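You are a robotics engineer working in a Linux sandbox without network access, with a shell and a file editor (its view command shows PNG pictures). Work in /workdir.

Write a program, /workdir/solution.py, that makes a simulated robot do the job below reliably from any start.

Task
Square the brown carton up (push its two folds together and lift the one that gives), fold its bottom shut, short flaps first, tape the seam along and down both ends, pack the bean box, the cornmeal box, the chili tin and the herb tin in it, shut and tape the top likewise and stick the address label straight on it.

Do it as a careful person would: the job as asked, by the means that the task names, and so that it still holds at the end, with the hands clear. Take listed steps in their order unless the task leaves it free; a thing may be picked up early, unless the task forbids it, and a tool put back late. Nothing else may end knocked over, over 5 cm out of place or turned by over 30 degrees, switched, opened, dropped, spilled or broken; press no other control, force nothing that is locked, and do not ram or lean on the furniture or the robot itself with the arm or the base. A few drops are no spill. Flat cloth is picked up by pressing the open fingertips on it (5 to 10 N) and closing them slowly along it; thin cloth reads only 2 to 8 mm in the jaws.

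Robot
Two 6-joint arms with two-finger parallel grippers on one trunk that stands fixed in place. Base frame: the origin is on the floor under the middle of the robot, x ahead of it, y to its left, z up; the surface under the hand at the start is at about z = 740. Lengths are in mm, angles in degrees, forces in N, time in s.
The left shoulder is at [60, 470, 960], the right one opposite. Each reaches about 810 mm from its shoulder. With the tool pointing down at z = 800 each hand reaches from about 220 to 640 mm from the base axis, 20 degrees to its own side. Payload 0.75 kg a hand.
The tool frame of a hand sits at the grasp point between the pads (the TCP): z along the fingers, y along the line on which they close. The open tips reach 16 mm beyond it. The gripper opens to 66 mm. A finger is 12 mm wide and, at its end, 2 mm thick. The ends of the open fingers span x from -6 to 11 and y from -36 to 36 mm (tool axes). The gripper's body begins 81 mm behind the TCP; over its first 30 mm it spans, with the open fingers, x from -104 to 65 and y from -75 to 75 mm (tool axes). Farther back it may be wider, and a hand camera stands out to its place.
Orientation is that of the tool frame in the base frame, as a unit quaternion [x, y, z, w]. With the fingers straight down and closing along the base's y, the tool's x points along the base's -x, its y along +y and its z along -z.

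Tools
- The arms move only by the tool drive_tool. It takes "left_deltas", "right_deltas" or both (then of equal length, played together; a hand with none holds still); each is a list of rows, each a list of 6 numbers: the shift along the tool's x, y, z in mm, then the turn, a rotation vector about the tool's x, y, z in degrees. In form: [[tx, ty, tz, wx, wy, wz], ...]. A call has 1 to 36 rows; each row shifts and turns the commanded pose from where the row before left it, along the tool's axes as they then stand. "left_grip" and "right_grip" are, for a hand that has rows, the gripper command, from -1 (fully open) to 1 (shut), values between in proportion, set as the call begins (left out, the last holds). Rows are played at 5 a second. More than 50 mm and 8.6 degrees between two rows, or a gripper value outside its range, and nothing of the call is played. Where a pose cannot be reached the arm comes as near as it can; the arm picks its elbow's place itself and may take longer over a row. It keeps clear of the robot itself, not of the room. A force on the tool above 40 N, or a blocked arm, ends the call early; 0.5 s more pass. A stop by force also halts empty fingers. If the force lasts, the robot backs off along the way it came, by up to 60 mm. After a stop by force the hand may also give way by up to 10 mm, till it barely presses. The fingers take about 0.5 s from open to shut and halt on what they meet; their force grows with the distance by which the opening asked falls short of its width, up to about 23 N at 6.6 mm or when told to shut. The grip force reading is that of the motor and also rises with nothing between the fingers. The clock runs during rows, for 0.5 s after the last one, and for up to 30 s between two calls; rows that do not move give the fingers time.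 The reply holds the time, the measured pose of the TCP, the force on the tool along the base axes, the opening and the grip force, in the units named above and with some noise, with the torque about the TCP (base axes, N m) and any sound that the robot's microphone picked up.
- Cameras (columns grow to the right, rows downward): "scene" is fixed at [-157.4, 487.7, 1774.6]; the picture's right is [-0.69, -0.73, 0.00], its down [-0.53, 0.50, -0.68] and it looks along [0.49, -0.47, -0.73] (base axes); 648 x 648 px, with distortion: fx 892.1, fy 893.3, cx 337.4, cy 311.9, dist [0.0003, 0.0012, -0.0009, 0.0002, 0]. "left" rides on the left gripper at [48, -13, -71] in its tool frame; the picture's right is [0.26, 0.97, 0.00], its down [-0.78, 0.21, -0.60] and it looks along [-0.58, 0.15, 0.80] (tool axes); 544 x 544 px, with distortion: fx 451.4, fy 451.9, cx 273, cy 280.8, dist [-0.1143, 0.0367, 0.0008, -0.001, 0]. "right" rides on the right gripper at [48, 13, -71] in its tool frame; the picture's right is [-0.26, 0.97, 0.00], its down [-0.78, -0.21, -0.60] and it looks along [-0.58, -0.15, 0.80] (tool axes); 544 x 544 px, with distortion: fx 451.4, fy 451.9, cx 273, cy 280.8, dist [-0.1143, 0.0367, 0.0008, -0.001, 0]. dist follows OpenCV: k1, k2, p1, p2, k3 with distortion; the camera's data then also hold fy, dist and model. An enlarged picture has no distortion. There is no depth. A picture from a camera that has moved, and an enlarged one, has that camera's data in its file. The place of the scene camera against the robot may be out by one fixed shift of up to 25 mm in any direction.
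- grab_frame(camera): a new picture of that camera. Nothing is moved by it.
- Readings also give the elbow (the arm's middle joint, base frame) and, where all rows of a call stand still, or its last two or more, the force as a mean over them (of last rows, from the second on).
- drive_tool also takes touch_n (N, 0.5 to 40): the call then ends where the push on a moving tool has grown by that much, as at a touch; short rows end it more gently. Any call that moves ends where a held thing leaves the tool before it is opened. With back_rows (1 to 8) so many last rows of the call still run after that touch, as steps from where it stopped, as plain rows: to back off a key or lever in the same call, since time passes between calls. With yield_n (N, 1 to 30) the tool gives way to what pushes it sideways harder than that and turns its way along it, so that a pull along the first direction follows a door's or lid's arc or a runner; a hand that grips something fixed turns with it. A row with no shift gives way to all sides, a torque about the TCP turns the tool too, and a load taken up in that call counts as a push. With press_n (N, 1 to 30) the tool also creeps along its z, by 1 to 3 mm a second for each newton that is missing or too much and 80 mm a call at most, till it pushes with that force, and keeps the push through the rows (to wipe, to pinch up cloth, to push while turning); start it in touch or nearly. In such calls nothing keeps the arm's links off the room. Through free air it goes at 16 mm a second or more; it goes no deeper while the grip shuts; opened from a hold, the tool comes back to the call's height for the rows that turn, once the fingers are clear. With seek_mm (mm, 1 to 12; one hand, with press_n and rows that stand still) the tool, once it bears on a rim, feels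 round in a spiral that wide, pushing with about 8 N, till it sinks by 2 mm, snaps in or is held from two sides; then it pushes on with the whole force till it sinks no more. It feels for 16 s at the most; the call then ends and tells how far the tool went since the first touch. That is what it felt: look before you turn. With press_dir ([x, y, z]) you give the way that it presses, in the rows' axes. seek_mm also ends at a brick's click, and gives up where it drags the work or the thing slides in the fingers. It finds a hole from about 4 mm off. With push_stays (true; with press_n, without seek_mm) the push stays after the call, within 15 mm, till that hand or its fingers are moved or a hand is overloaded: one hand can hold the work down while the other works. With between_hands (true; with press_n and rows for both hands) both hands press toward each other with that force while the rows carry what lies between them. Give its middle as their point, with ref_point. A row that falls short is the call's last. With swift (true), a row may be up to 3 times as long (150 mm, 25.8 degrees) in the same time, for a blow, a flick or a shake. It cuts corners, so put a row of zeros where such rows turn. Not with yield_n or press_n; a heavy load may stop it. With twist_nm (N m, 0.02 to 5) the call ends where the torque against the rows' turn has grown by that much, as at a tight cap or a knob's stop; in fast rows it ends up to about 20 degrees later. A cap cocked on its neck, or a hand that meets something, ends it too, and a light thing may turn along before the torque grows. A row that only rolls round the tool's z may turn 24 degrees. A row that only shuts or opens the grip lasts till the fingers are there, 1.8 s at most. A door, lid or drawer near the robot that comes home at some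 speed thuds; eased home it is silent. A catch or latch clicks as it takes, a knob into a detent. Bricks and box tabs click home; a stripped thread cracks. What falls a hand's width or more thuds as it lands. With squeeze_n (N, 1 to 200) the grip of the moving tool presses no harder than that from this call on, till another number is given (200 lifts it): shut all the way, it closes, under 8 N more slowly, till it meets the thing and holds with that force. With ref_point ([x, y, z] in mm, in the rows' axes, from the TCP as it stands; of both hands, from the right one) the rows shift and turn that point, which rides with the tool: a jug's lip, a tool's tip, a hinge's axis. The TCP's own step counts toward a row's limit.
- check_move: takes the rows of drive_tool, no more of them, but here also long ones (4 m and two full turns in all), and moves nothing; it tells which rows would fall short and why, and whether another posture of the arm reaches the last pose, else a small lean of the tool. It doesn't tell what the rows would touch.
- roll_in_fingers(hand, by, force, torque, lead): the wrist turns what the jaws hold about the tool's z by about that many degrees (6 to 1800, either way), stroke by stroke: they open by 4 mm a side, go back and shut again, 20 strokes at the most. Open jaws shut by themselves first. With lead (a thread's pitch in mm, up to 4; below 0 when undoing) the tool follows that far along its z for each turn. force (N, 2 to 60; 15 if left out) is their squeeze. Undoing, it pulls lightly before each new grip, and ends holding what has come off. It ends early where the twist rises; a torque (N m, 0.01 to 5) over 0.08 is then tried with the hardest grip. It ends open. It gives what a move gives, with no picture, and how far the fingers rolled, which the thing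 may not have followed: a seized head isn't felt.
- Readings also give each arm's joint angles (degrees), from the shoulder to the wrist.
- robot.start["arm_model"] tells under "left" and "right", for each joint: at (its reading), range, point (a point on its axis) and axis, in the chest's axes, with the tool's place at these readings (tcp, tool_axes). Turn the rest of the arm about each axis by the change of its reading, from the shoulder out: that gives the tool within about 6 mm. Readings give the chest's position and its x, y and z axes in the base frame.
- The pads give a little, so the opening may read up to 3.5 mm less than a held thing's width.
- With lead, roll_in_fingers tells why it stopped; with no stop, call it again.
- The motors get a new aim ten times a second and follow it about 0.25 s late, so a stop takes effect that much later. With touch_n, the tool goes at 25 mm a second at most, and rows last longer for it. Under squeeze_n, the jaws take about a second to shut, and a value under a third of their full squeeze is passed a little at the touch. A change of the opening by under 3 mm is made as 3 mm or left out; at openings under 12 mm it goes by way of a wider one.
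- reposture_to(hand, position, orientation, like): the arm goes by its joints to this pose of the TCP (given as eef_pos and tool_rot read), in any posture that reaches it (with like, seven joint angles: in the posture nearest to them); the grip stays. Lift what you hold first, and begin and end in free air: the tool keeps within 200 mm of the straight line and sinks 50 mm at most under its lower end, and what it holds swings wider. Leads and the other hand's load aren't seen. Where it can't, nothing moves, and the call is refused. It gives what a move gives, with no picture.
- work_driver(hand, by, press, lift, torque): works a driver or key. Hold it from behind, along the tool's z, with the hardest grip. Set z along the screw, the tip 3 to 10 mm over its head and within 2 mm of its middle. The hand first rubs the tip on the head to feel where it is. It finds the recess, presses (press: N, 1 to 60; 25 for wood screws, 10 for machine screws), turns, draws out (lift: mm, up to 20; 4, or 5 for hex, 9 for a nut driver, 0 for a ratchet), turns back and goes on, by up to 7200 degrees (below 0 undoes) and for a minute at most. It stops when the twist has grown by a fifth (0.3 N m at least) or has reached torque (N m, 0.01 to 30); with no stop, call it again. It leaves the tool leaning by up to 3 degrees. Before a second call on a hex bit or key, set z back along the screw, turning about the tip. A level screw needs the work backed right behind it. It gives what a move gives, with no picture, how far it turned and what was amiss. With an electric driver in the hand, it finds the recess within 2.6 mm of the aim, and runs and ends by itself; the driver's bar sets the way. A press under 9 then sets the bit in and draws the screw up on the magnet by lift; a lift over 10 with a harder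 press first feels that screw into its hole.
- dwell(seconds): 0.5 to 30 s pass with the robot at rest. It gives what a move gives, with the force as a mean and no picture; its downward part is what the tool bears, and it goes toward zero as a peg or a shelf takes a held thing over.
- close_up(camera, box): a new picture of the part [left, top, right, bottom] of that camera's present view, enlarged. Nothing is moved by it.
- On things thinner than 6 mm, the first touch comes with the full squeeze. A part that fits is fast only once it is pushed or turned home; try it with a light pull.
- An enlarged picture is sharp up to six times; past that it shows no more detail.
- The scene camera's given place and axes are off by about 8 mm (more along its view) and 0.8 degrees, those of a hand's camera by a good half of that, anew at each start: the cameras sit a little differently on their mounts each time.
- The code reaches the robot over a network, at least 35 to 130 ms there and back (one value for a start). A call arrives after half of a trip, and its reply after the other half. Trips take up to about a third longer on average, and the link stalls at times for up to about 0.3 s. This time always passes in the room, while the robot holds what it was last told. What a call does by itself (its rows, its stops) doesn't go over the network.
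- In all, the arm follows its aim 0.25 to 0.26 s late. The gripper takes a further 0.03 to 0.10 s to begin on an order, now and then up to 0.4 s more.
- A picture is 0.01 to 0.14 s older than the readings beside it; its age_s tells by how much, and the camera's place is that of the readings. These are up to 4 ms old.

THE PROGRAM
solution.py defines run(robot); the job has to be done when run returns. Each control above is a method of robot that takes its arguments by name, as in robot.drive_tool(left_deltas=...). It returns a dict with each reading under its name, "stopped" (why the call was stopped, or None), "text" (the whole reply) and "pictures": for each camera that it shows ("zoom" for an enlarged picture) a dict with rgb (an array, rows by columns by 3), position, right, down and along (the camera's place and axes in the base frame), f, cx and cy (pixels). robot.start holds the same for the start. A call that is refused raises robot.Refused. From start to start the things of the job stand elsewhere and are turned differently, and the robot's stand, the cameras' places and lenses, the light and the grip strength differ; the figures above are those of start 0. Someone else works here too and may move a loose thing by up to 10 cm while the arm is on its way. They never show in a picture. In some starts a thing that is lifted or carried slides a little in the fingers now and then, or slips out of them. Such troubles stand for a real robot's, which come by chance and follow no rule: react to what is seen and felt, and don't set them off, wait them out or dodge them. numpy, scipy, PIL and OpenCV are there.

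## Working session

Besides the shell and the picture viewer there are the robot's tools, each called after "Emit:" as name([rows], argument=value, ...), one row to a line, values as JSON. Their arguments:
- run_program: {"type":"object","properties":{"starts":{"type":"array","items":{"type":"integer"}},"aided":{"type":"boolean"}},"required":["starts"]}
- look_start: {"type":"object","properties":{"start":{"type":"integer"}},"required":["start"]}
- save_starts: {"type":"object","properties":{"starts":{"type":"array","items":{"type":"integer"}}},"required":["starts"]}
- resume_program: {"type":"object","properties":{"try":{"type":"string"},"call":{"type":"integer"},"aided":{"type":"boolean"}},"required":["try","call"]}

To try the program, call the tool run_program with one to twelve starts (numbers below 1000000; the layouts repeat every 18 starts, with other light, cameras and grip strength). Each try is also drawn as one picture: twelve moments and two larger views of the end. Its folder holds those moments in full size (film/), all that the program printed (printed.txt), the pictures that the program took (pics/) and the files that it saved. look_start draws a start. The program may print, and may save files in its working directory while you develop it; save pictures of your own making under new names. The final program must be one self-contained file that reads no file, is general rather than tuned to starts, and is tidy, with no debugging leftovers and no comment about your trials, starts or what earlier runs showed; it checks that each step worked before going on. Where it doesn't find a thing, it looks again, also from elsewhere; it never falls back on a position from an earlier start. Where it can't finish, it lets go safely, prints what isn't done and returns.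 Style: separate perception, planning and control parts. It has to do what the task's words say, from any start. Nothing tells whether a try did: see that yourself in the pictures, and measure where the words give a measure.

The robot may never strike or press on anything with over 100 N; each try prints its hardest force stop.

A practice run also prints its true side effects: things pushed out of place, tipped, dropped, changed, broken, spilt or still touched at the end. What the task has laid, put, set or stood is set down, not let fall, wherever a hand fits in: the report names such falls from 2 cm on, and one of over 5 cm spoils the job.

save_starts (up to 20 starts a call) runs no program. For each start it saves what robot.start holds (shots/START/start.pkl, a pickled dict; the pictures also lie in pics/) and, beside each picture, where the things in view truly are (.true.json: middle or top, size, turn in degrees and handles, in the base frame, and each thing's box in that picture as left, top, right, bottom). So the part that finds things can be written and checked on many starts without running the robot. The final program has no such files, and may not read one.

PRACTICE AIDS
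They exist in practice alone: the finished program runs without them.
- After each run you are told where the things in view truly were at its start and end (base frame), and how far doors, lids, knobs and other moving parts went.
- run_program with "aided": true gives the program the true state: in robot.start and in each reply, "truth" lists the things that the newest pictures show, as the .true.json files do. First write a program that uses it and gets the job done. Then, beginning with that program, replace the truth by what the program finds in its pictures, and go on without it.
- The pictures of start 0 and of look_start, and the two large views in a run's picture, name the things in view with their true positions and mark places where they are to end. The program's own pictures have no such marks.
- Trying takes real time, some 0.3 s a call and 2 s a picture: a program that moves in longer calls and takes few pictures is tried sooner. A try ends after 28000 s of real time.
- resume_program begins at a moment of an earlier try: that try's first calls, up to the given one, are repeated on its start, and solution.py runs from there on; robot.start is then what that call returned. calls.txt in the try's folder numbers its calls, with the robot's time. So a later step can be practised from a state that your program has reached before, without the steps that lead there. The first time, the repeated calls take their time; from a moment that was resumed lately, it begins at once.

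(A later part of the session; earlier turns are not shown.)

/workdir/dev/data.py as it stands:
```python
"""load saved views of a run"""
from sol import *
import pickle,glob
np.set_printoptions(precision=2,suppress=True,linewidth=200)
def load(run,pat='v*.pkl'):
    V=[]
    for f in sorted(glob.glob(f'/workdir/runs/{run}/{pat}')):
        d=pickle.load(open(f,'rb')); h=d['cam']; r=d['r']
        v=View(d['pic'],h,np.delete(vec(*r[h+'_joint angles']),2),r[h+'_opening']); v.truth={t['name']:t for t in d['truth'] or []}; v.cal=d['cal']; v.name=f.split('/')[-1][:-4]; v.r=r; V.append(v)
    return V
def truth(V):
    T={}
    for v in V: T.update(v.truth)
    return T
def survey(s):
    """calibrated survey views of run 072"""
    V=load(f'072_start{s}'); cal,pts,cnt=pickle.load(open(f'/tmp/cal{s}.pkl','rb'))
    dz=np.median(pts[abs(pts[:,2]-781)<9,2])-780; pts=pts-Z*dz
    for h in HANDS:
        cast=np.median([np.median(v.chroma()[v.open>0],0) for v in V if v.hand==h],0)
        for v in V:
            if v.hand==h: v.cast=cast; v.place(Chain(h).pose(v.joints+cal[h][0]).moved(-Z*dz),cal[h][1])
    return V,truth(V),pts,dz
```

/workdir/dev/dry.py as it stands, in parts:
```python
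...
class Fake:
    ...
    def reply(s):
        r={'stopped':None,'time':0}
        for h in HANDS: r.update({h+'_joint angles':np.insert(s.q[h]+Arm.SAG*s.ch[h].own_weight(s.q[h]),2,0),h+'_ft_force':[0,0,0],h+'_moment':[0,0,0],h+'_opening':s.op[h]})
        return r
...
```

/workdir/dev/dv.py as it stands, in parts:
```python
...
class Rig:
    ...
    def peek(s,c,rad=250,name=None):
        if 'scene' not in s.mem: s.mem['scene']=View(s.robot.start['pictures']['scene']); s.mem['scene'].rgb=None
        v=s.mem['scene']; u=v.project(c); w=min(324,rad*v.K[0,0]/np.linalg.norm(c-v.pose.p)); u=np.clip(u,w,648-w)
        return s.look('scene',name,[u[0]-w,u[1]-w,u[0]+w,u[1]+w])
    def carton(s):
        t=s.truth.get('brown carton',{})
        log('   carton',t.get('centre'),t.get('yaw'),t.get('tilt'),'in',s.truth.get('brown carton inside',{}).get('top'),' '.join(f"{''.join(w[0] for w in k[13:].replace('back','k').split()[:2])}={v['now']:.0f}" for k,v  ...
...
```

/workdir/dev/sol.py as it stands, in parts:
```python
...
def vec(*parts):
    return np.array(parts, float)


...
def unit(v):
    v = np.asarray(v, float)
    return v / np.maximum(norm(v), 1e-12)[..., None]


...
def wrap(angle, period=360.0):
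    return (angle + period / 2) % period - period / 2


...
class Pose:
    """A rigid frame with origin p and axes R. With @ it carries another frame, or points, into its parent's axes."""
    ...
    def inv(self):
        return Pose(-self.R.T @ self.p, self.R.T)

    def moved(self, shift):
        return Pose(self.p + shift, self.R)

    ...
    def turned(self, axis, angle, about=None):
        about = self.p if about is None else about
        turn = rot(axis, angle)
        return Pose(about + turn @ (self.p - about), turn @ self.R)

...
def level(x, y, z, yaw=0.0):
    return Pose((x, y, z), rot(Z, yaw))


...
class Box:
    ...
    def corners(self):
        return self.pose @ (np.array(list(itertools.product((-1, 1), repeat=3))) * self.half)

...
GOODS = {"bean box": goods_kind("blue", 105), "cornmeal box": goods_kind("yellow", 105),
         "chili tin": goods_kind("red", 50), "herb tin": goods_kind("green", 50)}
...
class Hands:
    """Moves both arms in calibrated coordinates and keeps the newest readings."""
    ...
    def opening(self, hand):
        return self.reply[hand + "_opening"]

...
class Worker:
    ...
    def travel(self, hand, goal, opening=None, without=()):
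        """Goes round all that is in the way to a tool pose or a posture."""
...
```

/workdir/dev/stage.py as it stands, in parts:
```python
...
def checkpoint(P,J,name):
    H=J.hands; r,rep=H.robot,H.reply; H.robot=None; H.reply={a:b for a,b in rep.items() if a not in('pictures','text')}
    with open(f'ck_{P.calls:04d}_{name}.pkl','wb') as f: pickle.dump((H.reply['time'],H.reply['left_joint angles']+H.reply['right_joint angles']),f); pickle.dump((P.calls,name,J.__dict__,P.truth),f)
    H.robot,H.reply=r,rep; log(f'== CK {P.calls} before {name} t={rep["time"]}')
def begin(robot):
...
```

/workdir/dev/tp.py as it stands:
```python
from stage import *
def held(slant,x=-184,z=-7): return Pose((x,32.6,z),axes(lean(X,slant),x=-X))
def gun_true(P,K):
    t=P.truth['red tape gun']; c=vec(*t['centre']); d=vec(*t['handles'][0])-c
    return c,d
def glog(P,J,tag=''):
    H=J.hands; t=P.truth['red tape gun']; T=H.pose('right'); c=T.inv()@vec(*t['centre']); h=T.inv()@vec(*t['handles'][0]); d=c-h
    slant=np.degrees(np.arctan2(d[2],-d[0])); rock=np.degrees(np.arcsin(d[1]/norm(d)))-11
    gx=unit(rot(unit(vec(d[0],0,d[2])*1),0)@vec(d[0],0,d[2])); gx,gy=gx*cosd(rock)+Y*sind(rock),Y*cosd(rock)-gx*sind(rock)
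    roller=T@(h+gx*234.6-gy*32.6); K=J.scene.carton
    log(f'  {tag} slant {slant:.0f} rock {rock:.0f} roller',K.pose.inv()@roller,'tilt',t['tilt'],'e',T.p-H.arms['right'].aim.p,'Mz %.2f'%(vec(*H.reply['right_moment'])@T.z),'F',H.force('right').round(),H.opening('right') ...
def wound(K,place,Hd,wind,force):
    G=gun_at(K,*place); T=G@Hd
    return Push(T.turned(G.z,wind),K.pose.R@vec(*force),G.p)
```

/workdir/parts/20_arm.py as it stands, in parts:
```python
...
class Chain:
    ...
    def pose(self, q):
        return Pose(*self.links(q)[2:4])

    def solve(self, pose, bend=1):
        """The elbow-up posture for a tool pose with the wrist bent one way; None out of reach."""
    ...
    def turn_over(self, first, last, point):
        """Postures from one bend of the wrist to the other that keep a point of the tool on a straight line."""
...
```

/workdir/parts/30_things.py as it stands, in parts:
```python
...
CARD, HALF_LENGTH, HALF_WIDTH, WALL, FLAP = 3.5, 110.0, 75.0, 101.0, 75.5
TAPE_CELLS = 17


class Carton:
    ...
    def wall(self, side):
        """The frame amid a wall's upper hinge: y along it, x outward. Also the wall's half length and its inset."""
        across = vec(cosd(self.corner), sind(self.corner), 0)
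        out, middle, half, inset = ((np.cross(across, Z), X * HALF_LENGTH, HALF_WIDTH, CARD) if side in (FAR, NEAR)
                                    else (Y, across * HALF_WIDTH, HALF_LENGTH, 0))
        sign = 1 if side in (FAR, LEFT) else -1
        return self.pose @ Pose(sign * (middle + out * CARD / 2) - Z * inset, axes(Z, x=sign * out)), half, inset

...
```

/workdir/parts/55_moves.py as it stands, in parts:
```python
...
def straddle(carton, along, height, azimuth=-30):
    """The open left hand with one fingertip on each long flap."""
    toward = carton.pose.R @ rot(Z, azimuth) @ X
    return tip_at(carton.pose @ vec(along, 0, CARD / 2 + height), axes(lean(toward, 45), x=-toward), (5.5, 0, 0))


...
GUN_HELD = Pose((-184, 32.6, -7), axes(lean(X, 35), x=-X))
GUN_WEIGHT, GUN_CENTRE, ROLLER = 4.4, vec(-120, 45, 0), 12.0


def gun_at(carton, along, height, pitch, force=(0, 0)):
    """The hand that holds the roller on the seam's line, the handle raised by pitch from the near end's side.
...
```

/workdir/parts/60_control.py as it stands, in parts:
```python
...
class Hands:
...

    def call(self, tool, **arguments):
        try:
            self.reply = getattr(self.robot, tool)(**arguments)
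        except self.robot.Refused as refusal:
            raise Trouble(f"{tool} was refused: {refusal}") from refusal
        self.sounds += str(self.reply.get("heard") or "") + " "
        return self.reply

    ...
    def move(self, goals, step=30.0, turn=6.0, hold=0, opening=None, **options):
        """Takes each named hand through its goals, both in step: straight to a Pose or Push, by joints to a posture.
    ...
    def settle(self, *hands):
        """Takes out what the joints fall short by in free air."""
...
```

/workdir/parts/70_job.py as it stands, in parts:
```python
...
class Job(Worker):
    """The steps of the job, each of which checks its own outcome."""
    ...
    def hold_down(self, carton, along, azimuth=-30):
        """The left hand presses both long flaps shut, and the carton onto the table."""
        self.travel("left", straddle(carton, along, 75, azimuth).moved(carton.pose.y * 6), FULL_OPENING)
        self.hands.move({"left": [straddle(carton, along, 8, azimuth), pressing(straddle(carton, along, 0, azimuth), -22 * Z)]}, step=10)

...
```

```bash
cd /workdir && ls /tmp/scene*.pkl; cat > /tmp/t1.py <<'E'
from data import *
for s in (11,5,9,12,13,7):
    sc=pickle.load(open(f'/tmp/scene{s}.pkl','rb')); L=sc.fixed[0]
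    c=L.pose.inv(); f=L.pose@vec(-L.half[0],0,0); n=L.pose.x
    xs=[round(f[0]+( -(y-f[1])*n[1]-(z-f[2])*n[2])/n[0]) for y,z in((-120,740),(-120,900))]
    ys=L.corners()[:,1]
    print(s,'leaflet x@740,900',xs,'y',ys.min().round(),ys.max().round(),'top',L.corners()[:,2].max().round(),'n',n,'label',sc.spots['label'].p[:2].round(),round(sc.spots['label'].yaw),'gun',sc.spots['tape gun'].p[:2].round(),round(sc.spots['tape gun'].yaw))
import json
for s in range(18):
    T={}
    for f in glob.glob(f'shots/{s}/pics/*.true.json'):
        d=json.load(open(f)); d=d if isinstance(d,list) else d.get('things',d)
        for t in d: T[t['name']]=t
    print(s,[(n[:5],T[n]['centre'][:2],T[n].get('yaw')) for n in('address label','red tape gun','brown carton') if n in T],[n for n in T if 'carton' not in n and n not in GOODS and n not in('address label','red tape gun')])
E
./py /tmp/t1.py
```

```text
/tmp/scene11.pkl
/tmp/scene12.pkl
/tmp/scene13.pkl
/tmp/scene5.pkl
/tmp/scene7.pkl
/tmp/scene9.pkl
11 leaflet x@740,900 [628, 719] y -388.0 78.0 top 1032.0 n [ 0.87  0.   -0.49] label [503. 192.] 1 gun [ 542. -532.] 5
5 leaflet x@740,900 [677, 769] y -522.0 -73.0 top 1032.0 n [ 0.87 -0.01 -0.5 ] label [551.  42.] 0 gun [ 585. -682.] 4
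9 leaflet x@740,900 [616, 709] y -549.0 -81.0 top 1030.0 n [ 0.86 -0.07 -0.5 ] label [572.  36.] -12 gun [ 550. -638.] -4
12 leaflet x@740,900 [641, 733] y -393.0 79.0 top 1029.0 n [ 0.87  0.01 -0.5 ] label [408. 121.] 16 gun [ 575. -576.] -1
13 leaflet x@740,900 [624, 717] y -358.0 69.0 top 1028.0 n [ 0.86 -0.01 -0.5 ] label [502. 240.] -1 gun [ 533. -482.] 5
7 leaflet x@740,900 [680, 772] y -520.0 -19.0 top 1030.0 n [ 0.87  0.02 -0.5 ] label [555. 143.] 1 gun [ 589. -560.] 15
0 [('addre', [552.0, 143.0], -90.0), ('brown', [422.0, -158.0], -90.0)] ['label feeder']
1 [('addre', [535.0, 144.0], -88.0), ('brown', [365.0, -216.0], -77.0)] ['label feeder']
2 [('addre', [502.0, 143.0], -90.0), ('brown', [372.0, -157.0], -90.0)] ['label feeder']
3 [('addre', [636.0, 141.0], -90.0), ('brown', [365.0, -110.0], -66.0)] []
4 [('addre', [557.0, 100.0], -95.0)] ['label feeder', 'wooden tray']
5 [('addre', [552.0, 43.0], -90.0), ('brown', [422.0, -258.0], -90.0)] ['label feeder']
6 [('addre', [556.0, 135.0], -112.0), ('brown', [348.0, -165.0], -91.0)] []
7 [('addre', [552.0, 143.0], -90.0), ('brown', [436.0, -179.0], -114.0)] []
8 [('addre', [573.0, 202.0], -89.0), ('brown', [358.0, -148.0], -72.0)] ['label feeder', 'wooden tray']
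9 [('addre', [570.0, 36.0], -102.0), ('brown', [389.0, -235.0], -118.0)] []
10 [('addre', [502.0, 143.0], -90.0), ('brown', [372.0, -158.0], -90.0)] ['label feeder']
11 [('addre', [502.0, 193.0], -90.0), ('brown', [372.0, -107.0], -90.0)] ['label feeder', 'wooden tray']
12 [('addre', [407.0, 122.0], -74.0)] ['label feeder']
13 [('addre', [502.0, 243.0], -90.0), ('brown', [372.0, -58.0], -90.0)] []
14 [('addre', [502.0, 43.0], -90.0)] ['label feeder', 'leaflet']
15 [('addre', [568.0, 138.0], -65.0), ('brown', [342.0, -76.0], -80.0)] ['wooden tray']
16 [('addre', [552.0, 93.0], -90.0), ('brown', [422.0, -208.0], -90.0)] ['wooden tray', 'label feeder']
17 [('addre', [548.0, 90.0], -105.0), ('brown', [416.0, -167.0], -104.0)] []
```

```bash
cd /workdir && ./py - <<'E'
p='parts/70_job.py'; s=open(p).read()
s+='''
    def roll(self, carton, places, pitch, force):
        """Rolls the gun through places along and above the seam; gives the number of times that tape was heard to come off."""
        count = 0
        for along, height in places:
            self.hands.move({"right": gun_at(carton, along, height, pitch, force)}, step=6, turn=2)
            count += self.hands.heard("rip")
        return count

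    def tape_end(self, carton, end):
        """Rolls tape onto the far end wall (end 1) or the near one (-1), harder each time that some of it has not taken."""
        hands, pitch, count = self.hands, GUN_PITCH[end], 0
        touch, clear = (end * (HALF_LENGTH + CARD + ROLLER + gap) for gap in (0, 12))
        for force in (6.5, 7.5, 8.5):
            hands.move({"right": gun_at(carton, clear, -48, pitch)}, step=10)
            hands.settle("right")
            count += self.roll(carton, [(touch, height) for height in range(-48, 1, 6)], pitch, (-end * force, 0))
            hands.move({"right": gun_at(carton, clear, 0, pitch)}, step=6, turn=2)
            if count >= END_CELLS:
                break
        return count

    def tape_top(self, carton, first, last):
        """Sets the roller down on the seam, rolls it to another place and lifts it."""
        pitch, top = GUN_PITCH[0], ROLLER + CARD / 2
        self.hands.move({"right": [gun_at(carton, first, top + height, pitch) for height in (22, 8)]}, step=10)
        count = self.roll(carton, [(along, top) for along in np.linspace(first, last, int(abs(last - first) / 7) + 2)], pitch, (0, -11))
        return count
'''
open(p,'w').write(s)
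p='parts/55_moves.py'; s=open(p).read()
s=s.replace('''GUN_WEIGHT, GUN_CENTRE, ROLLER = 4.4, vec(-120, 45, 0), 12.0
''','''GUN_WEIGHT, GUN_CENTRE, ROLLER = 4.4, vec(-120, 45, 0), 12.0
# How steeply the handle stands at the far end wall, on the top and at the near end wall.
GUN_PITCH = {1: 88, 0: 76, -1: 27}
''')
open(p,'w').write(s)
p='parts/30_things.py'; s=open(p).read()
s=s.replace('TAPE_CELLS = 17\n','END_CELLS, TOP_CELLS = 3, 12\n')
open(p,'w').write(s)
p='parts/60_control.py'; s=open(p).read()
s=s.replace('''    def call(self, tool''','''    def heard(self, sound):
        return sound in str(self.reply.get("heard"))

    def call(self, tool''')
open(p,'w').write(s)
E
./build
cat > dev/exp.py <<'E'
from tp import *
def run(robot):
    P,J,n=begin(robot); P.quiet=True
    H=J.hands; K=J.scene.carton; H.sounds=''
    def see(t,x=0): P.peek(K.pose.p+Z*40+X*x*.7,260); glog(P,J,t)
    def roll(carton,places,pitch,force):
        r=[p for p in places if Job.roll(J,carton,[p],pitch,force)]; log('rips',np.round(r).astype(int).tolist()); see('rolled',places[-1][0]); return len(r)
    J.roll=roll
    J.travel('right',gun_at(K,160,-48,88).pose)
    J.tape_end(K,1)
    H.move({'right':gun_at(K,134,36,80)},step=10)
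    J.tape_top(K,72,108); H.move({'right':gun_at(K,108,36,76)},step=10); see('up',100)
    J.tape_top(K,72,-20)
    H.move({'left':[straddle(K,-55,30),straddle(K,-55,70).moved(K.pose.y*150)]})
    J.roll(K,[(x,13.75) for x in range(-27,-120,-7)],76,(0,-11))
    H.move({'right':gun_at(K,-122,34,76)},step=10); see('up',-100)
    H.call('dwell',seconds=0.5); checkpoint(P,J,'near')
    a=H.arms['right']; q=a.chain.solve(gun_at(K,-140,22,27).pose,-1)
    H.move({'right':a.chain.turn_over(a.q,q,GUN_HELD.inv().p)},step=15); see('flipped',-130)
    J.hold_down(K,40,-60); see('held',-50)
    J.tape_end(K,-1); see('off',-100)
    H.move({'right':[gun_at(K,-140,30,27),gun_at(K,-150,110,27)]},step=15); see('away',-100); P.carton()
    J.hands.call('dwell',seconds=0.5); checkpoint(P,J,'back')
E
```

```text
(no output)
```

Emit:
resume_program(try="079_start9", call=234, aided=true)

```text
start 9: the program ran to its end; ended at 561 s after 63 calls; force stops 0; side effects: parcel gun is still touched; picture: runs/083_start9/film.png
truly, at the start (base frame, mm): brown carton middle [389.0, -235.0, 742.0], turned -118.0 degrees; bean box middle [282.0, -37.0, 760.0], turned -14.0 degrees; brown carton inside top [350.0, -214.0, 818.0], turned -118.0 degrees; cornmeal box middle [427.0, -15.0, 760.0], turned 56.0 degrees; chili tin middle [262.0, 57.0, 760.0], turned 108.0 degrees; herb tin middle [442.0, 104.0, 760.0], turned -178.0 degrees; address label middle [570.0, 36.0, 815.0], turned -102.0 degrees; brown carton left bottom flap middle [331.0, -164.0, 748.0], turned to 0.0 degrees (shut 90.0, open 0.0); brown carton front bottom flap middle [311.0, -193.0, 742.0], turned to 0.0 degrees (shut 90.0, open 0.0); brown carton left wall middle [406.0, -204.0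, 748.0], turned to 2.0 degrees (shut 90.0, open 0.0); brown carton back bottom flap middle [240.0, -325.0, 751.0], turned to 0.0 degrees (shut 90.0, open 0.0); brown carton back wall middle [318.0, -367.0, 751.0], turned to 178.0 degrees (shut 90.0, open 0.0); brown carton right bottom flap middle [227.0, -358.0, 744.0], turned to -0.0 degrees (shut 90.0, open 0.0); brown carton left top flap middle [481.0, -244.0, 748.0], turned to 0.0 degrees (shut 90.0, open 0.0); brown carton front top flap middle [468.0, -277.0, 742.0], turned to 0.0 degrees (shut 90.0, open 0.0); brown carton right wall middle [302.0, -398.0, 744.0], turned to 2.0 degrees (shut 90.0, open 0.0)
truly, at the end (base frame, mm): brown carton middle [381.0, -22.0, 866.0], turned 174.0 degrees; bean box middle [338.0, 183.0, 760.0], turned 0.0 degrees; brown carton inside top [374.0, -99.0, 911.0], turned 174.0 degrees; cornmeal box middle [515.0, 203.0, 760.0], turned 60.0 degrees; chili tin middle [262.0, 57.0, 760.0], turned 108.0 degrees; herb tin middle [609.0, 172.0, 760.0], turned -178.0 degrees; address label middle [570.0, 36.0, 815.0], turned -102.0 degrees; red tape gun middle [267.0, -94.0, 1100.0], turned -4.0 degrees; brown carton front bottom flap middle [377.0, -60.0, 917.0], turned to 90.4 degrees (shut 90.0, open 0.0); brown carton right bottom flap middle [297.0, -93.0, 913.0], turned to 90.4 degrees (shut 90.0, open 0.0); brown carton right wall middle [259.0, -88.0, 866.0], turned to 87.6 degrees (shut 90.0, open 0.0); brown carton back bottom flap middle [364.0, -137.0, 917.0], turned to 90.3 degrees (shut 90.0, open 0.0); brown carton left bottom flap middle [444.0, -104.0, 913.0], turned to 90.1 degrees (shut 90.0, open 0.0); brown carton left wall middle [482.0, -110.0, 866.0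], turned to 87.6 degrees (shut 90.0, open 0.0); brown carton back wall middle [360.0, -175.0, 866.0], turned to 92.4 degrees (shut 90.0, open 0.0); brown carton right top flap middle [259.0, -87.0, 782.0], turned to 0.0 degrees (shut 90.0, open 0.0)
truly, parts that move: brown carton left bottom flap turns from 90 (shut) to 0 (open) degrees: 0 at the start, 0 to 90.4 on the way, 90.1 at the end; brown carton front bottom flap turns from 90 (shut) to 0 (open) degrees: 0 at the start, 0 to 90.4 on the way, 90.4 at the end; brown carton left wall turns from 90 (shut) to 0 (open) degrees: 2 at the start, 2 to 87.6 on the way, 87.6 at the end; brown carton back bottom flap turns from 90 (shut) to 0 (open) degrees: 0 at the start, 0 to 90.4 on the way, 90.3 at the end; brown carton back wall turns from 90 (shut) to 0 (open) degrees: 178 at the start, 92.4 to 178 on the way, 92.4 at the end; brown carton right bottom flap turns from 90 (shut) to 0 (open) degrees: -0 at the start, -0 to 90.4 on the way, 90.4 at the end; brown carton left top flap turns from 90 (shut) to 0 (open) degrees: 0 at the start, 0 to 0 on the way, 0 at the end; brown carton front top flap turns from 90 (shut) to 0 (open) degrees: 0 at the start, 0 to 0 on the way, 0 at the end
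```

```bash
cd /workdir && N=60 W=190 ./last 4 400
```

```text
/workdir/runs/083_start9
resumed (np.float64(0.19999999999999574), '/workdir/runs/079_start9/ck_0234_tape.pkl')
rips [[126, -36], [126, -30], [126, -6]]
  rolled slant 35 rock 8 roller [121.9   0.3  -5.1] tilt 90 e [-1.3  2.9  2.3] Mz -1.02 F [ 6. -1. -6.] 23.1 ['rip', 'rip', 'rip'] [373.0, -101.0]
rips [[72, 14], [96, 14]]
  rolled slant 36 rock 1 roller [105.4   6.7  13.7] tilt 91 e [-6.7  7.1  7.4] Mz 0.12 F [-5. -2.  6.] 21.6 ['rip', 'rip'] [373.0, -101.0]
  up slant 36 rock 1 roller [114.4  -1.7  30.7] tilt 90 e [1.6 1.1 1.9] Mz 0.12 F [-2. -2. -6.] 21.6 [] [373.0, -101.0]
rips [[72, 14], [59, 14], [39, 14], [19, 14], [0, 14], [-13, 14]]
  rolled slant 35 rock 1 roller [-8.4 -7.4 14. ] tilt 90 e [ 5.2 -3.6  6.8] Mz -0.28 F [4. 1. 8.] 21.6 ['rip', 'rip', 'rip', 'rip', 'rip', 'rip'] [374.0, -100.0]
rips [[-34, 14], [-55, 14], [-69, 14], [-90, 14], [-104, 14]]
  rolled slant 35 rock 2 roller [-106.    -5.9   14.1] tilt 90 e [ 4.1 -1.8  6.3] Mz -0.24 F [2. 1. 8.] 21.6 ['rip', 'rip', 'rip', 'rip', 'rip'] [371.0, -98.0]
  up slant 35 rock 2 roller [-114.4   -3.3   33. ] tilt 90 e [ 1.2 -0.6  4.7] Mz 0.14 F [-0.  0. -7.] 21.6 [] [374.0, -99.0]
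Traceback (most recent call last):
  File "solution.py", line 6, in run
    try: exp.run(robot)
         ~~~~~~~^^^^^^^
  File "/workdir/dev/exp.py", line 17, in run
    H.call('dwell',seconds=0.5); checkpoint(P,J,'near')
                                 ~~~~~~~~~~^^^^^^^^^^^^
  File "/workdir/dev/stage.py", line 10, in checkpoint
    with open(f'ck_{P.calls:04d}_{name}.pkl','wb') as f: pickle.dump((H.reply['time'],H.reply['left_joint angles']+H.reply['right_joint angles']),f); pickle.dump((P.calls,name,J.__dict__,P.t
                                                                                                                                                      ~~~~~~~~~~~^^^^^^^^^^^^^^^^^^^^^^^^^^^^^
AttributeError: Can't get local object 'run.<locals>.roll'
```

View /workdir/pics/a.jpg

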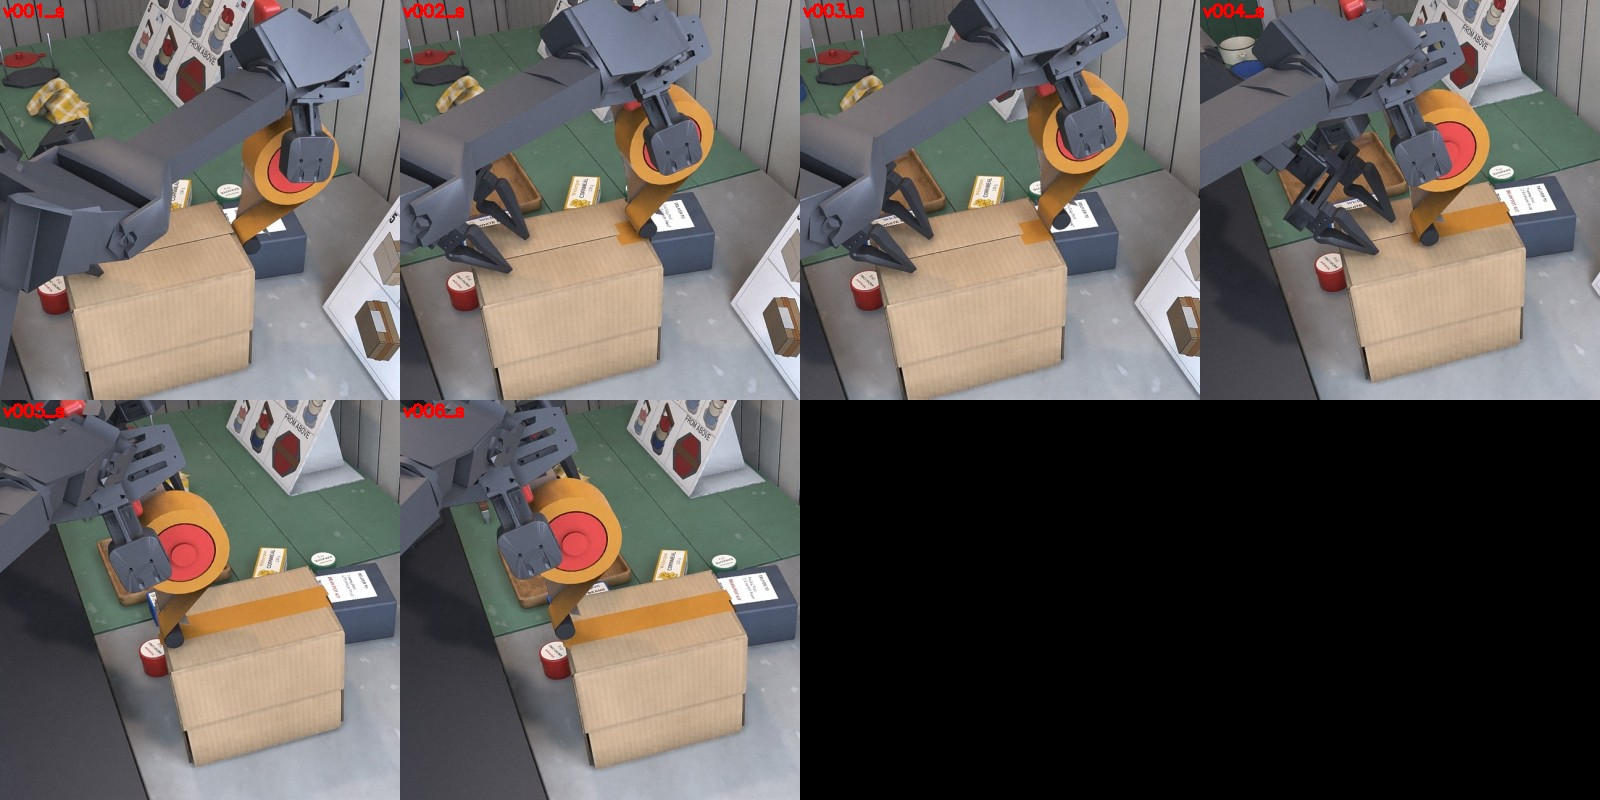

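```bash
cd /workdir && ./py - <<'E'
p='parts/70_job.py'; s=open(p).read()
i=s.index('    def roll(self'); s=s[:i]+'''    def roll(self, carton, places, pitch, force, keep=0.0):
        """Rolls the gun through places along and above the seam; gives the number of times that tape was heard to come off.

        keep is how fast the path is bent to the surface that the roller meets, so that the force stays as planned.
        """
        hands, arm, count = self.hands, self.arms["right"], 0
        way, roller, depth = unit(force), GUN_HELD.inv().p, 0.0
        for place in places:
            hands.move({"right": gun_at(carton, *(place + depth * way), pitch, force)}, step=6, turn=2)
            count += hands.heard("rip")
            ahead = (hands.pose("right") @ roller - arm.aim @ roller) @ carton.pose.R
            depth = np.clip(depth + keep * (ahead[::2] @ way), -15, 15)
        return count

    def tape_end(self, carton, end):
        """Rolls tape onto the far end wall (end 1) or the near one (-1), harder each time that some of it has not taken."""
        hands, pitch = self.hands, GUN_PITCH[end]
        touch, clear = (end * (HALF_LENGTH + CARD + ROLLER + gap) for gap in (0, 12))
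        for force in (6.5, 7.5, 8.5):
            hands.move({"right": gun_at(carton, clear, -48, pitch)}, step=10)
            hands.settle("right")
            count = self.roll(carton, [(touch, height) for height in range(-48, 1, 6)], pitch, (-end * force, 0))
            hands.move({"right": gun_at(carton, clear, 0, pitch)}, step=6, turn=2)
            if count >= END_CELLS:
                break
        return count

    def tape_top(self, carton, first, last):
        """Sets the roller down on the seam and rolls it to another place."""
        pitch, top = GUN_PITCH[0], ROLLER + CARD / 2
        self.hands.move({"right": [gun_at(carton, first, top + height, pitch) for height in (22, 8)]}, step=10)
        places = [(along, top) for along in np.r_[first, first, np.linspace(first, last, int(abs(last - first) / 7) + 2)]]
        return self.roll(carton, places, pitch, (0, -12), 0.7)
'''
open(p,'w').write(s)
p='dev/tp.py'; s=open(p).read()
s+='''
def watch(P,J,peek=True):
    """logs each roll with the step numbers of its rips"""
    H=J.hands
    def see(t,x=0): K=J.scene.carton; P.peek(K.pose.p+Z*40+X*x*.7,260); glog(P,J,t)
    _roll=Job.roll; _heard=Hands.heard; marks=[]
    def heard(s,w):
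        r=_heard(s,w)
        if w=='rip': marks.append(r)
        return r
    def roll(s,carton,places,pitch,force,*a):
        marks.clear(); n=_roll(s,carton,places,pitch,force,*a); k=1 if force[0] else 0
        log('  rips',pitch,force,[int(p[k]) for p,m in zip(places,marks) if m]); H.sounds=H.sounds.replace('rip','')
        if peek: see('rolled',places[-1][0])
        return n
    Job.roll=roll; Hands.heard=heard
    return see
'''
open(p,'w').write(s)
E
./build
cat > dev/exp.py <<'E'
from tp import *
def run(robot):
    P,J,n=begin(robot); P.quiet=True
    H=J.hands; K=J.scene.carton; H.sounds=''; see=watch(P,J)
    J.travel('right',gun_at(K,160,-48,88).pose)
    J.tape_end(K,1); J.tape_end(K,1)
    H.move({'right':gun_at(K,134,36,80)},step=10)
    J.tape_top(K,72,108); H.move({'right':gun_at(K,108,36,76)},step=10)
    J.tape_top(K,72,-20); H.move({'right':gun_at(K,-20,36,76)},step=10)
    H.move({'left':[straddle(K,-55,30),straddle(K,-55,70).moved(K.pose.y*150)]})
    J.tape_top(K,30,-118)
    H.move({'right':gun_at(K,-122,34,76)},step=10); see('up',-100)
    H.call('dwell',seconds=0.5); checkpoint(P,J,'near')
    a=H.arms['right']; q=a.chain.solve(gun_at(K,-140,22,27).pose,-1)
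    H.move({'right':a.chain.turn_over(a.q,q,GUN_HELD.inv().p)},step=15); see('flipped',-130)
    J.hold_down(K,40,-60); see('held',-50)
    J.tape_end(K,-1); see('off',-100)
    H.move({'right':[gun_at(K,-140,30,27),gun_at(K,-150,110,27)]},step=15); see('away',-100); P.carton()
    J.hands.call('dwell',seconds=0.5); checkpoint(P,J,'back')
E
```

```text
(no output)
```

Emit:
resume_program(try="079_start9", call=234, aided=true)

```text
start 9: the program ran to its end; ended at 658 s after 143 calls; force stops 0; side effects: parcel back bottom is still touched; parcel front bottom is still touched; parcel gun is still touched; picture: runs/084_start9/film.png
truly, at the start (base frame, mm): brown carton middle [389.0, -235.0, 742.0], turned -118.0 degrees; bean box middle [282.0, -37.0, 760.0], turned -14.0 degrees; brown carton inside top [350.0, -214.0, 818.0], turned -118.0 degrees; cornmeal box middle [427.0, -15.0, 760.0], turned 56.0 degrees; chili tin middle [262.0, 57.0, 760.0], turned 108.0 degrees; herb tin middle [442.0, 104.0, 760.0], turned -178.0 degrees; address label middle [570.0, 36.0, 815.0], turned -102.0 degrees; brown carton left bottom flap middle [331.0, -164.0, 748.0], turned to 0.0 degrees (shut 90.0, open 0.0); brown carton front bottom flap middle [311.0, -193.0, 742.0], turned to 0.0 degrees (shut 90.0, open 0.0); brown carton left wall middle [406.0, -204.0, 748.0], turned to 2.0 degrees (shut 90.0, open 0.0); brown carton back bottom flap middle [240.0, -325.0, 751.0], turned to 0.0 degrees (shut 90.0, open 0.0); brown carton back wall middle [318.0, -367.0, 751.0], turned to 178.0 degrees (shut 90.0, open 0.0); brown carton right bottom flap middle [227.0, -358.0, 744.0], turned to -0.0 degrees (shut 90.0, open 0.0); brown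 carton left top flap middle [481.0, -244.0, 748.0], turned to 0.0 degrees (shut 90.0, open 0.0); brown carton front top flap middle [468.0, -277.0, 742.0], turned to 0.0 degrees (shut 90.0, open 0.0); brown carton right wall middle [302.0, -398.0, 744.0], turned to 2.0 degrees (shut 90.0, open 0.0)
truly, at the end (base frame, mm): brown carton middle [380.0, -27.0, 866.0], turned 174.0 degrees; bean box middle [338.0, 183.0, 760.0], turned 0.0 degrees; brown carton inside top [372.0, -103.0, 911.0], turned 174.0 degrees; cornmeal box middle [515.0, 203.0, 760.0], turned 60.0 degrees; chili tin middle [262.0, 57.0, 760.0], turned 108.0 degrees; herb tin middle [609.0, 172.0, 760.0], turned -178.0 degrees; address label middle [570.0, 36.0, 815.0], turned -102.0 degrees; brown carton left bottom flap middle [442.0, -109.0, 913.0], turned to 90.2 degrees (shut 90.0, open 0.0); brown carton front bottom flap middle [376.0, -65.0, 917.0], turned to 90.3 degrees (shut 90.0, open 0.0); brown carton back bottom flap middle [361.0, -141.0, 917.0], turned to 90.3 degrees (shut 90.0, open 0.0); red tape gun middle [120.0, -87.0, 1126.0], turned -9.0 degrees; brown carton left wall middle [480.0, -115.0, 866.0], turned to 87.5 degrees (shut 90.0, open 0.0); brown carton right bottom flap middle [295.0, -96.0, 913.0], turned to 90.2 degrees (shut 90.0, open 0.0); brown carton back wall middle [357.0, -179.0, 866.0], turned to 92.5 degrees (shut 90.0, open 0.0); brown carton right wall middle [257.0, -91.0, 866.0], turned to 87.5 degrees (shut 90.0, open 0.0); brown carton left top flap middle [480.0, -115.0, 781.0], turned to 0.0 degrees (shut 90.0, open 0.0)
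truly, parts that move: brown carton left bottom flap turns from 90 (shut) to 0 (open) degrees: 0 at the start, 0 to 90.4 on the way, 90.2 at the end; brown carton front bottom flap turns from 90 (shut) to 0 (open) degrees: 0 at the start, 0 to 90.4 on the way, 90.3 at the end; brown carton left wall turns from 90 (shut) to 0 (open) degrees: 2 at the start, 2 to 87.6 on the way, 87.5 at the end; brown carton back bottom flap turns from 90 (shut) to 0 (open) degrees: 0 at the start, 0 to 90.4 on the way, 90.3 at the end; brown carton back wall turns from 90 (shut) to 0 (open) degrees: 178 at the start, 92.4 to 178 on the way, 92.5 at the end; brown carton right bottom flap turns from 90 (shut) to 0 (open) degrees: -0 at the start, -0 to 90.5 on the way, 90.2 at the end; brown carton left top flap turns from 90 (shut) to 0 (open) degrees: 0 at the start, 0 to 0 on the way, 0 at the end; brown carton front top flap turns from 90 (shut) to 0 (open) degrees: 0 at the start, 0 to 0 on the way, 0 at the end
```

```bash
cd /workdir && N=60 W=190 ./last 4 400
```

```text
/workdir/runs/084_start9
resumed (np.float64(0.19999999999999574), '/workdir/runs/079_start9/ck_0234_tape.pkl')
  rips 88 (-6.5, 0) [-48, -30, -12, 0]
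  rolled slant 35 rock 8 roller [119.3  -3.4   4.1] tilt 89 e [-2.   2.2  4.6] Mz -0.71 F [ 5. -2. -4.] 23.2 [] [373.0, -101.0]
  rips 88 (-6.5, 0) [-30, -18, 0]
  rolled slant 37 rock 9 roller [123.2  -0.1 -11.7] tilt 90 e [ 2.2  0.3 -8.6] Mz -0.75 F [ 3. -3. -7.] 23.2 ['snap'] [373.0, -101.0]
  rips 76 (0, -12) [72]
  rolled slant 33 rock -2 roller [88.1 -2.1 14.9] tilt 89 e [-5.5  8.1  0.1] Mz 0.40 F [-4.  0. 11.] 21.8 [] [373.0, -100.0]
  rips 76 (0, -12) [72, 39, 19, 6]
  rolled slant 34 rock 1 roller [ -8.  -13.8  13.8] tilt 89 e [ 8.6 -4.1 -1. ] Mz -0.37 F [ 4.  1. 10.] 21.8 [] [373.0, -100.0]
  rips 76 (0, -12) [30, 3, -10, -30, -50, -70, -91, -111]
  rolled slant 34 rock 1 roller [-108.9   -9.7   14.7] tilt 89 e [ 6.3 -1.5  0.4] Mz -0.27 F [ 3.  2. 11.] 21.8 [] [365.0, -98.0]
  up slant 35 rock 1 roller [-116.3  -10.1   30.5] tilt 88 e [ 3.9  0.4 -3.4] Mz 0.12 F [ 1. -0. -7.] 21.8 [] [372.0, -99.0]
== CK 327 before near t=597.3
  flipped slant 34 rock -0 roller [-135.1   -8.4   23.5] tilt 88 e [ 2.   1.3 -2.9] Mz 0.29 F [ 2. -4. -4.] 21.8 [] [372.0, -99.0]
  held slant 35 rock 0 roller [-136.2   -7.3   24.4] tilt 88 e [ 2.2  2.1 -2.5] Mz 0.31 F [ 1. -3. -5.] 21.8 [] [371.0, -102.0]
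  rips 27 (6.5, 0) [-48, -24]
  rolled slant 33 rock -12 roller [-132.3  -25.8  -16.3] tilt 90 e [ 4.2 -1.8 -4.1] Mz 1.05 F [-5.  1. -8.] 23.9 ['snap,'] [371.0, -102.0]
  rips 27 (7.5, 0) []
  rolled slant 32 rock -14 roller [-132.4  -26.2  -19.2] tilt 89 e [ 3.6 -0.5 -6.2] Mz 1.03 F [-6.  2. -9.] 24.6 [] [371.0, -103.0]
  rips 27 (8.5, 0) []
  rolled slant 32 rock -15 roller [-133.1  -32.1  -17.1] tilt 90 e [ 4.2 -2.3 -6. ] Mz 1.38 F [-7.  2. -9.] 25.3 [] [372.0, -103.0]
  off slant 32 rock -8 roller [-150.9  -23.3  -18.8] tilt 95 e [ 1.6 -1.5 -1.6] Mz 0.22 F [ 2. -3. -4.] 22.5 [] [372.0, -103.0]
  away slant 32 rock -8 roller [-162.3  -23.6   89.9] tilt 95 e [ 2.9 -1.1 -3.8] Mz 0.29 F [ 0.  1. -7.] 22.5 ['snap'] [372.0, -103.0]
   carton [380.0, -27.0, 866.0] 174.0 90 in [372.0, -103.0, 911.0] kb=90 kt=1 kw=92 fb=90 ft=-0 lb=90 lt=0 lw=88 rb=90 rt=0 rw=88
== CK 377 before back t=657.5
```

View /workdir/pics/a.jpg

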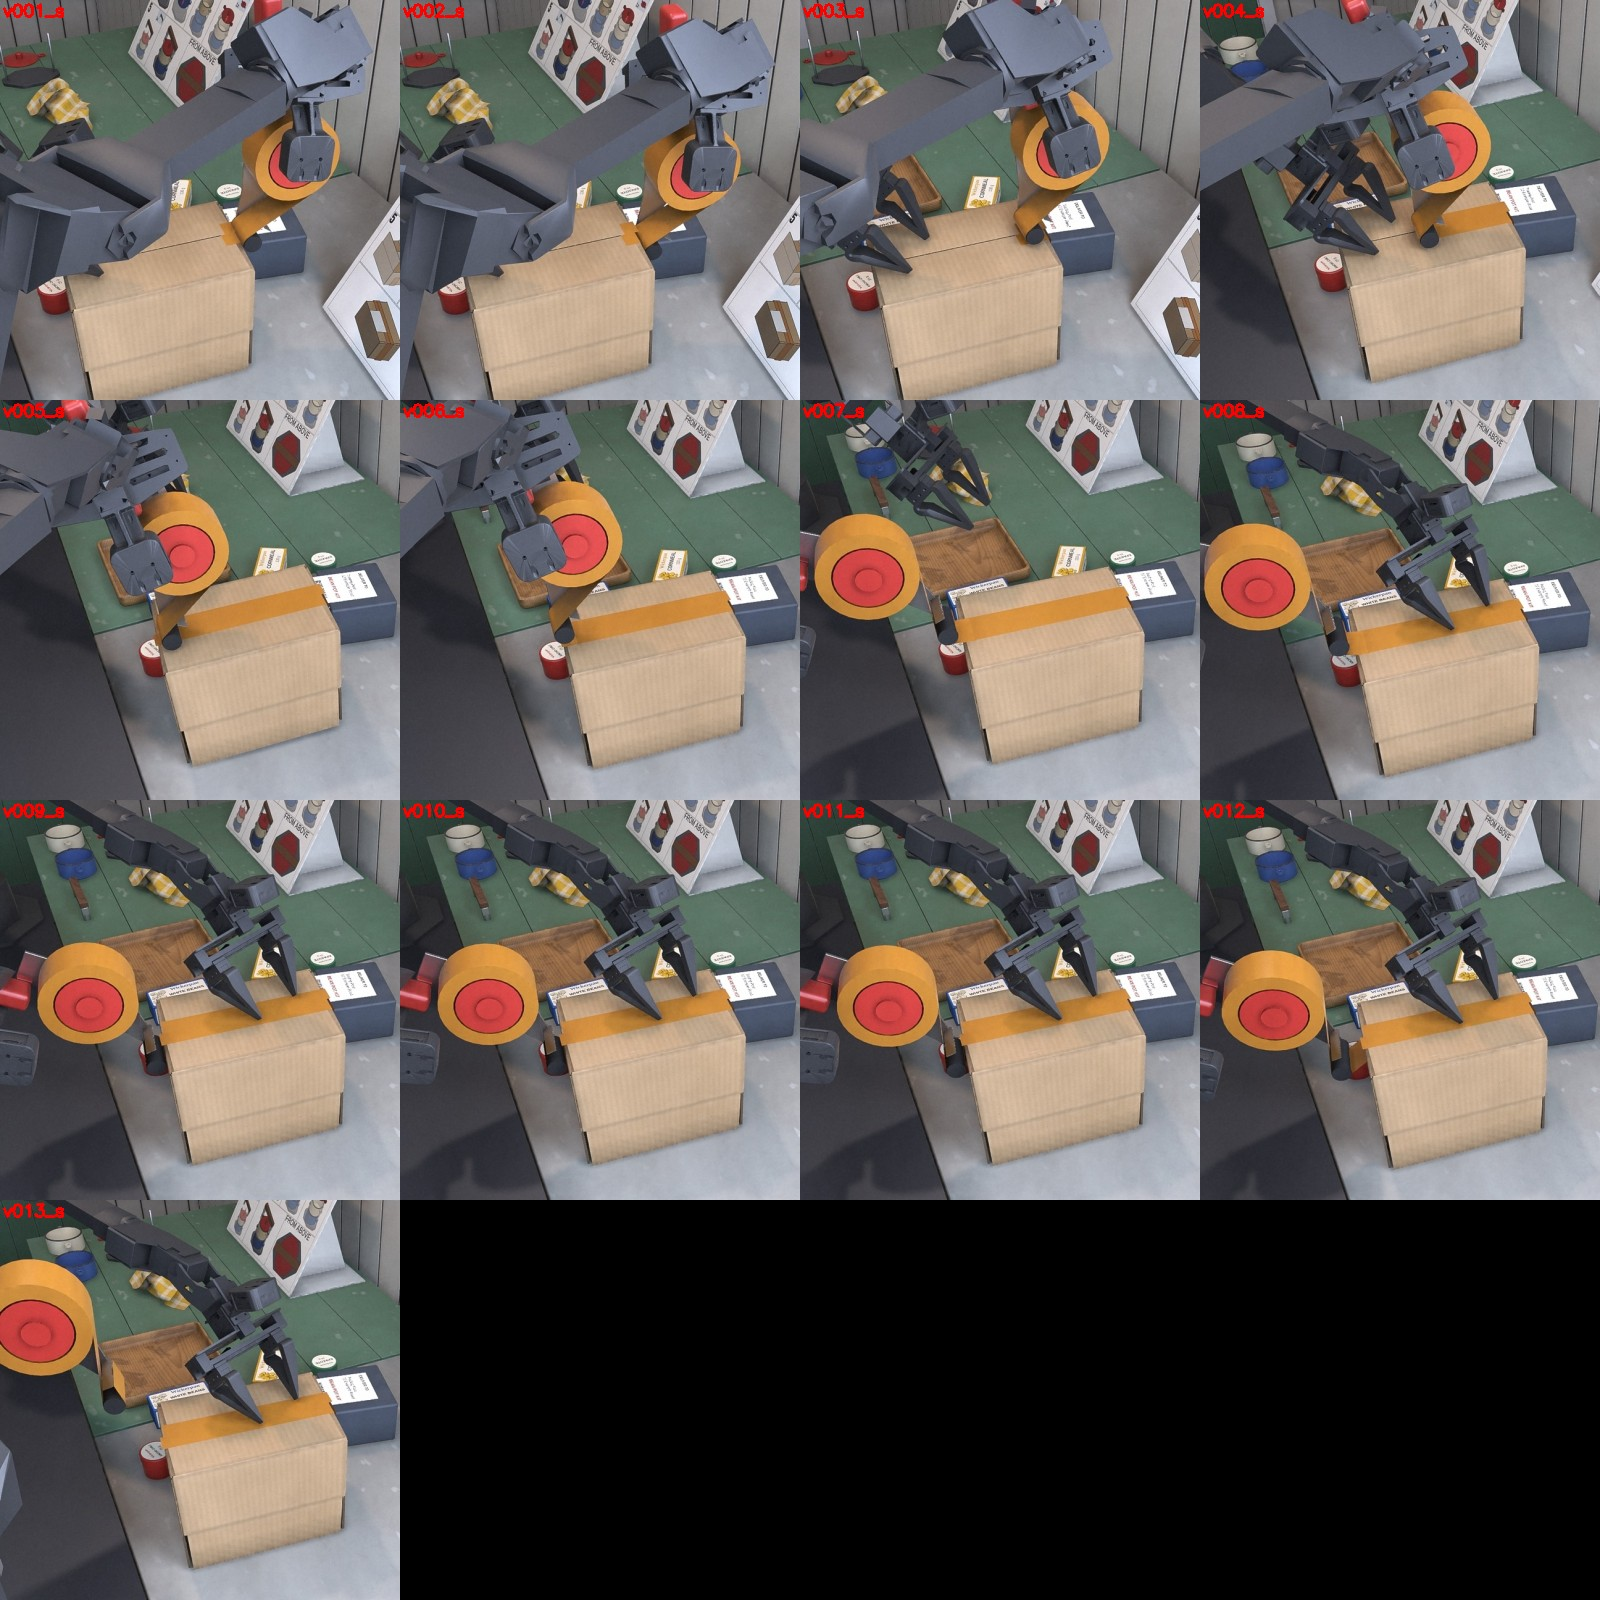

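```bash
cd /workdir
./py - <<'E'
p='dev/tp.py'; s=open(p).read()
i=s.index('def glog'); j=s.index('def wound')
s=s[:i]+'''def gun_fit(P,J):
    from scipy.optimize import least_squares
    H=J.hands; t=P.truth['red tape gun']; T=H.pose('right'); c=T.inv()@vec(*t['centre']); h=T.inv()@vec(*t['handles'][0])
    def G(v): return Pose(v[2:],rot(Z,v[1])@held(v[0]).R.T)
    def res(v): g=G(v); return np.r_[g@vec(-141.5,50.5,0)-c,g@vec(-234.6,32.6,0)-h]
    v=least_squares(res,np.r_[35,0,GUN_HELD.inv().p]).x
    return v,T@G(v),G(v).inv().p
def glog(P,J,tag=''):
    H=J.hands; t=P.truth['red tape gun']; T=H.pose('right'); v,G,tcp=gun_fit(P,J); K=J.scene.carton
    c=vec(*P.truth['brown carton inside']['top']); g=level(c[0],c[1],K.pose.p[2],wrap(P.truth['brown carton']['yaw']-K.pose.yaw,180)+K.pose.yaw).inv()@G
    log(f'  {tag} slant {v[0]:.0f} rock {v[1]:.0f} tcp',tcp.round().astype(int),'roller',g.p.round().astype(int),'tilt %.0f yaw %.0f'%(np.degrees(g.z[2]),np.degrees(g.z[0])),'e',(T.p-H.arms['right'].aim.p).round().astype(int),'Mz %.2f'%(vec(*H.reply['right_moment'])@T.z),'F',H.force('right').round().astype(int),H.opening('right'),*H.sounds.split(),c[:2].astype(int)); H.sounds=''
'''+s[j:]
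open(p,'w').write(s)
E
cat > dev/exp.py <<'E'
from tp import *
def run(robot):
    P,J,n=begin(robot); P.quiet=True
    H=J.hands; K=J.scene.carton; H.sounds=''; see=watch(P,J)
    def at(x,z,f,y,tilt,yaw):
        p=gun_at(K,x,z,76,(0,-f)); return p._replace(pose=p.pose.turned(K.pose.x,tilt,p.point).turned(Z,yaw,p.point).moved(K.pose.y*y))
    H.move({'right':gun_at(K,40,40,76)},step=20)
    for f,*t in [(10,0,0,0),(10,14,0,0),(10,22,0,0),(10,30,0,0),(10,-10,0,0),(10,-18,0,0),(10,-26,0,0),(10,5,4,0),(10,5,8,0),(10,5,-4,0),(10,5,-8,0),(10,5,0,12),(10,5,0,-12),(4,5,0,0),(1,5,0,0)]:
        H.move({'right':[at(40,40,0,*t),at(40,22,0,*t),at(40,14,f,*t)]},step=8); a=H.heard('rip'); r=[]
        for x in(20,0,-20): H.move({'right':at(x,14,f,*t)},step=6); r.append(int(H.heard('rip')))
        H.sounds=''; see(str((f,*t,int(a),r)))
        H.move({'right':at(-20,40,0,*t)},step=10)
E
```

```text
(no output)
```

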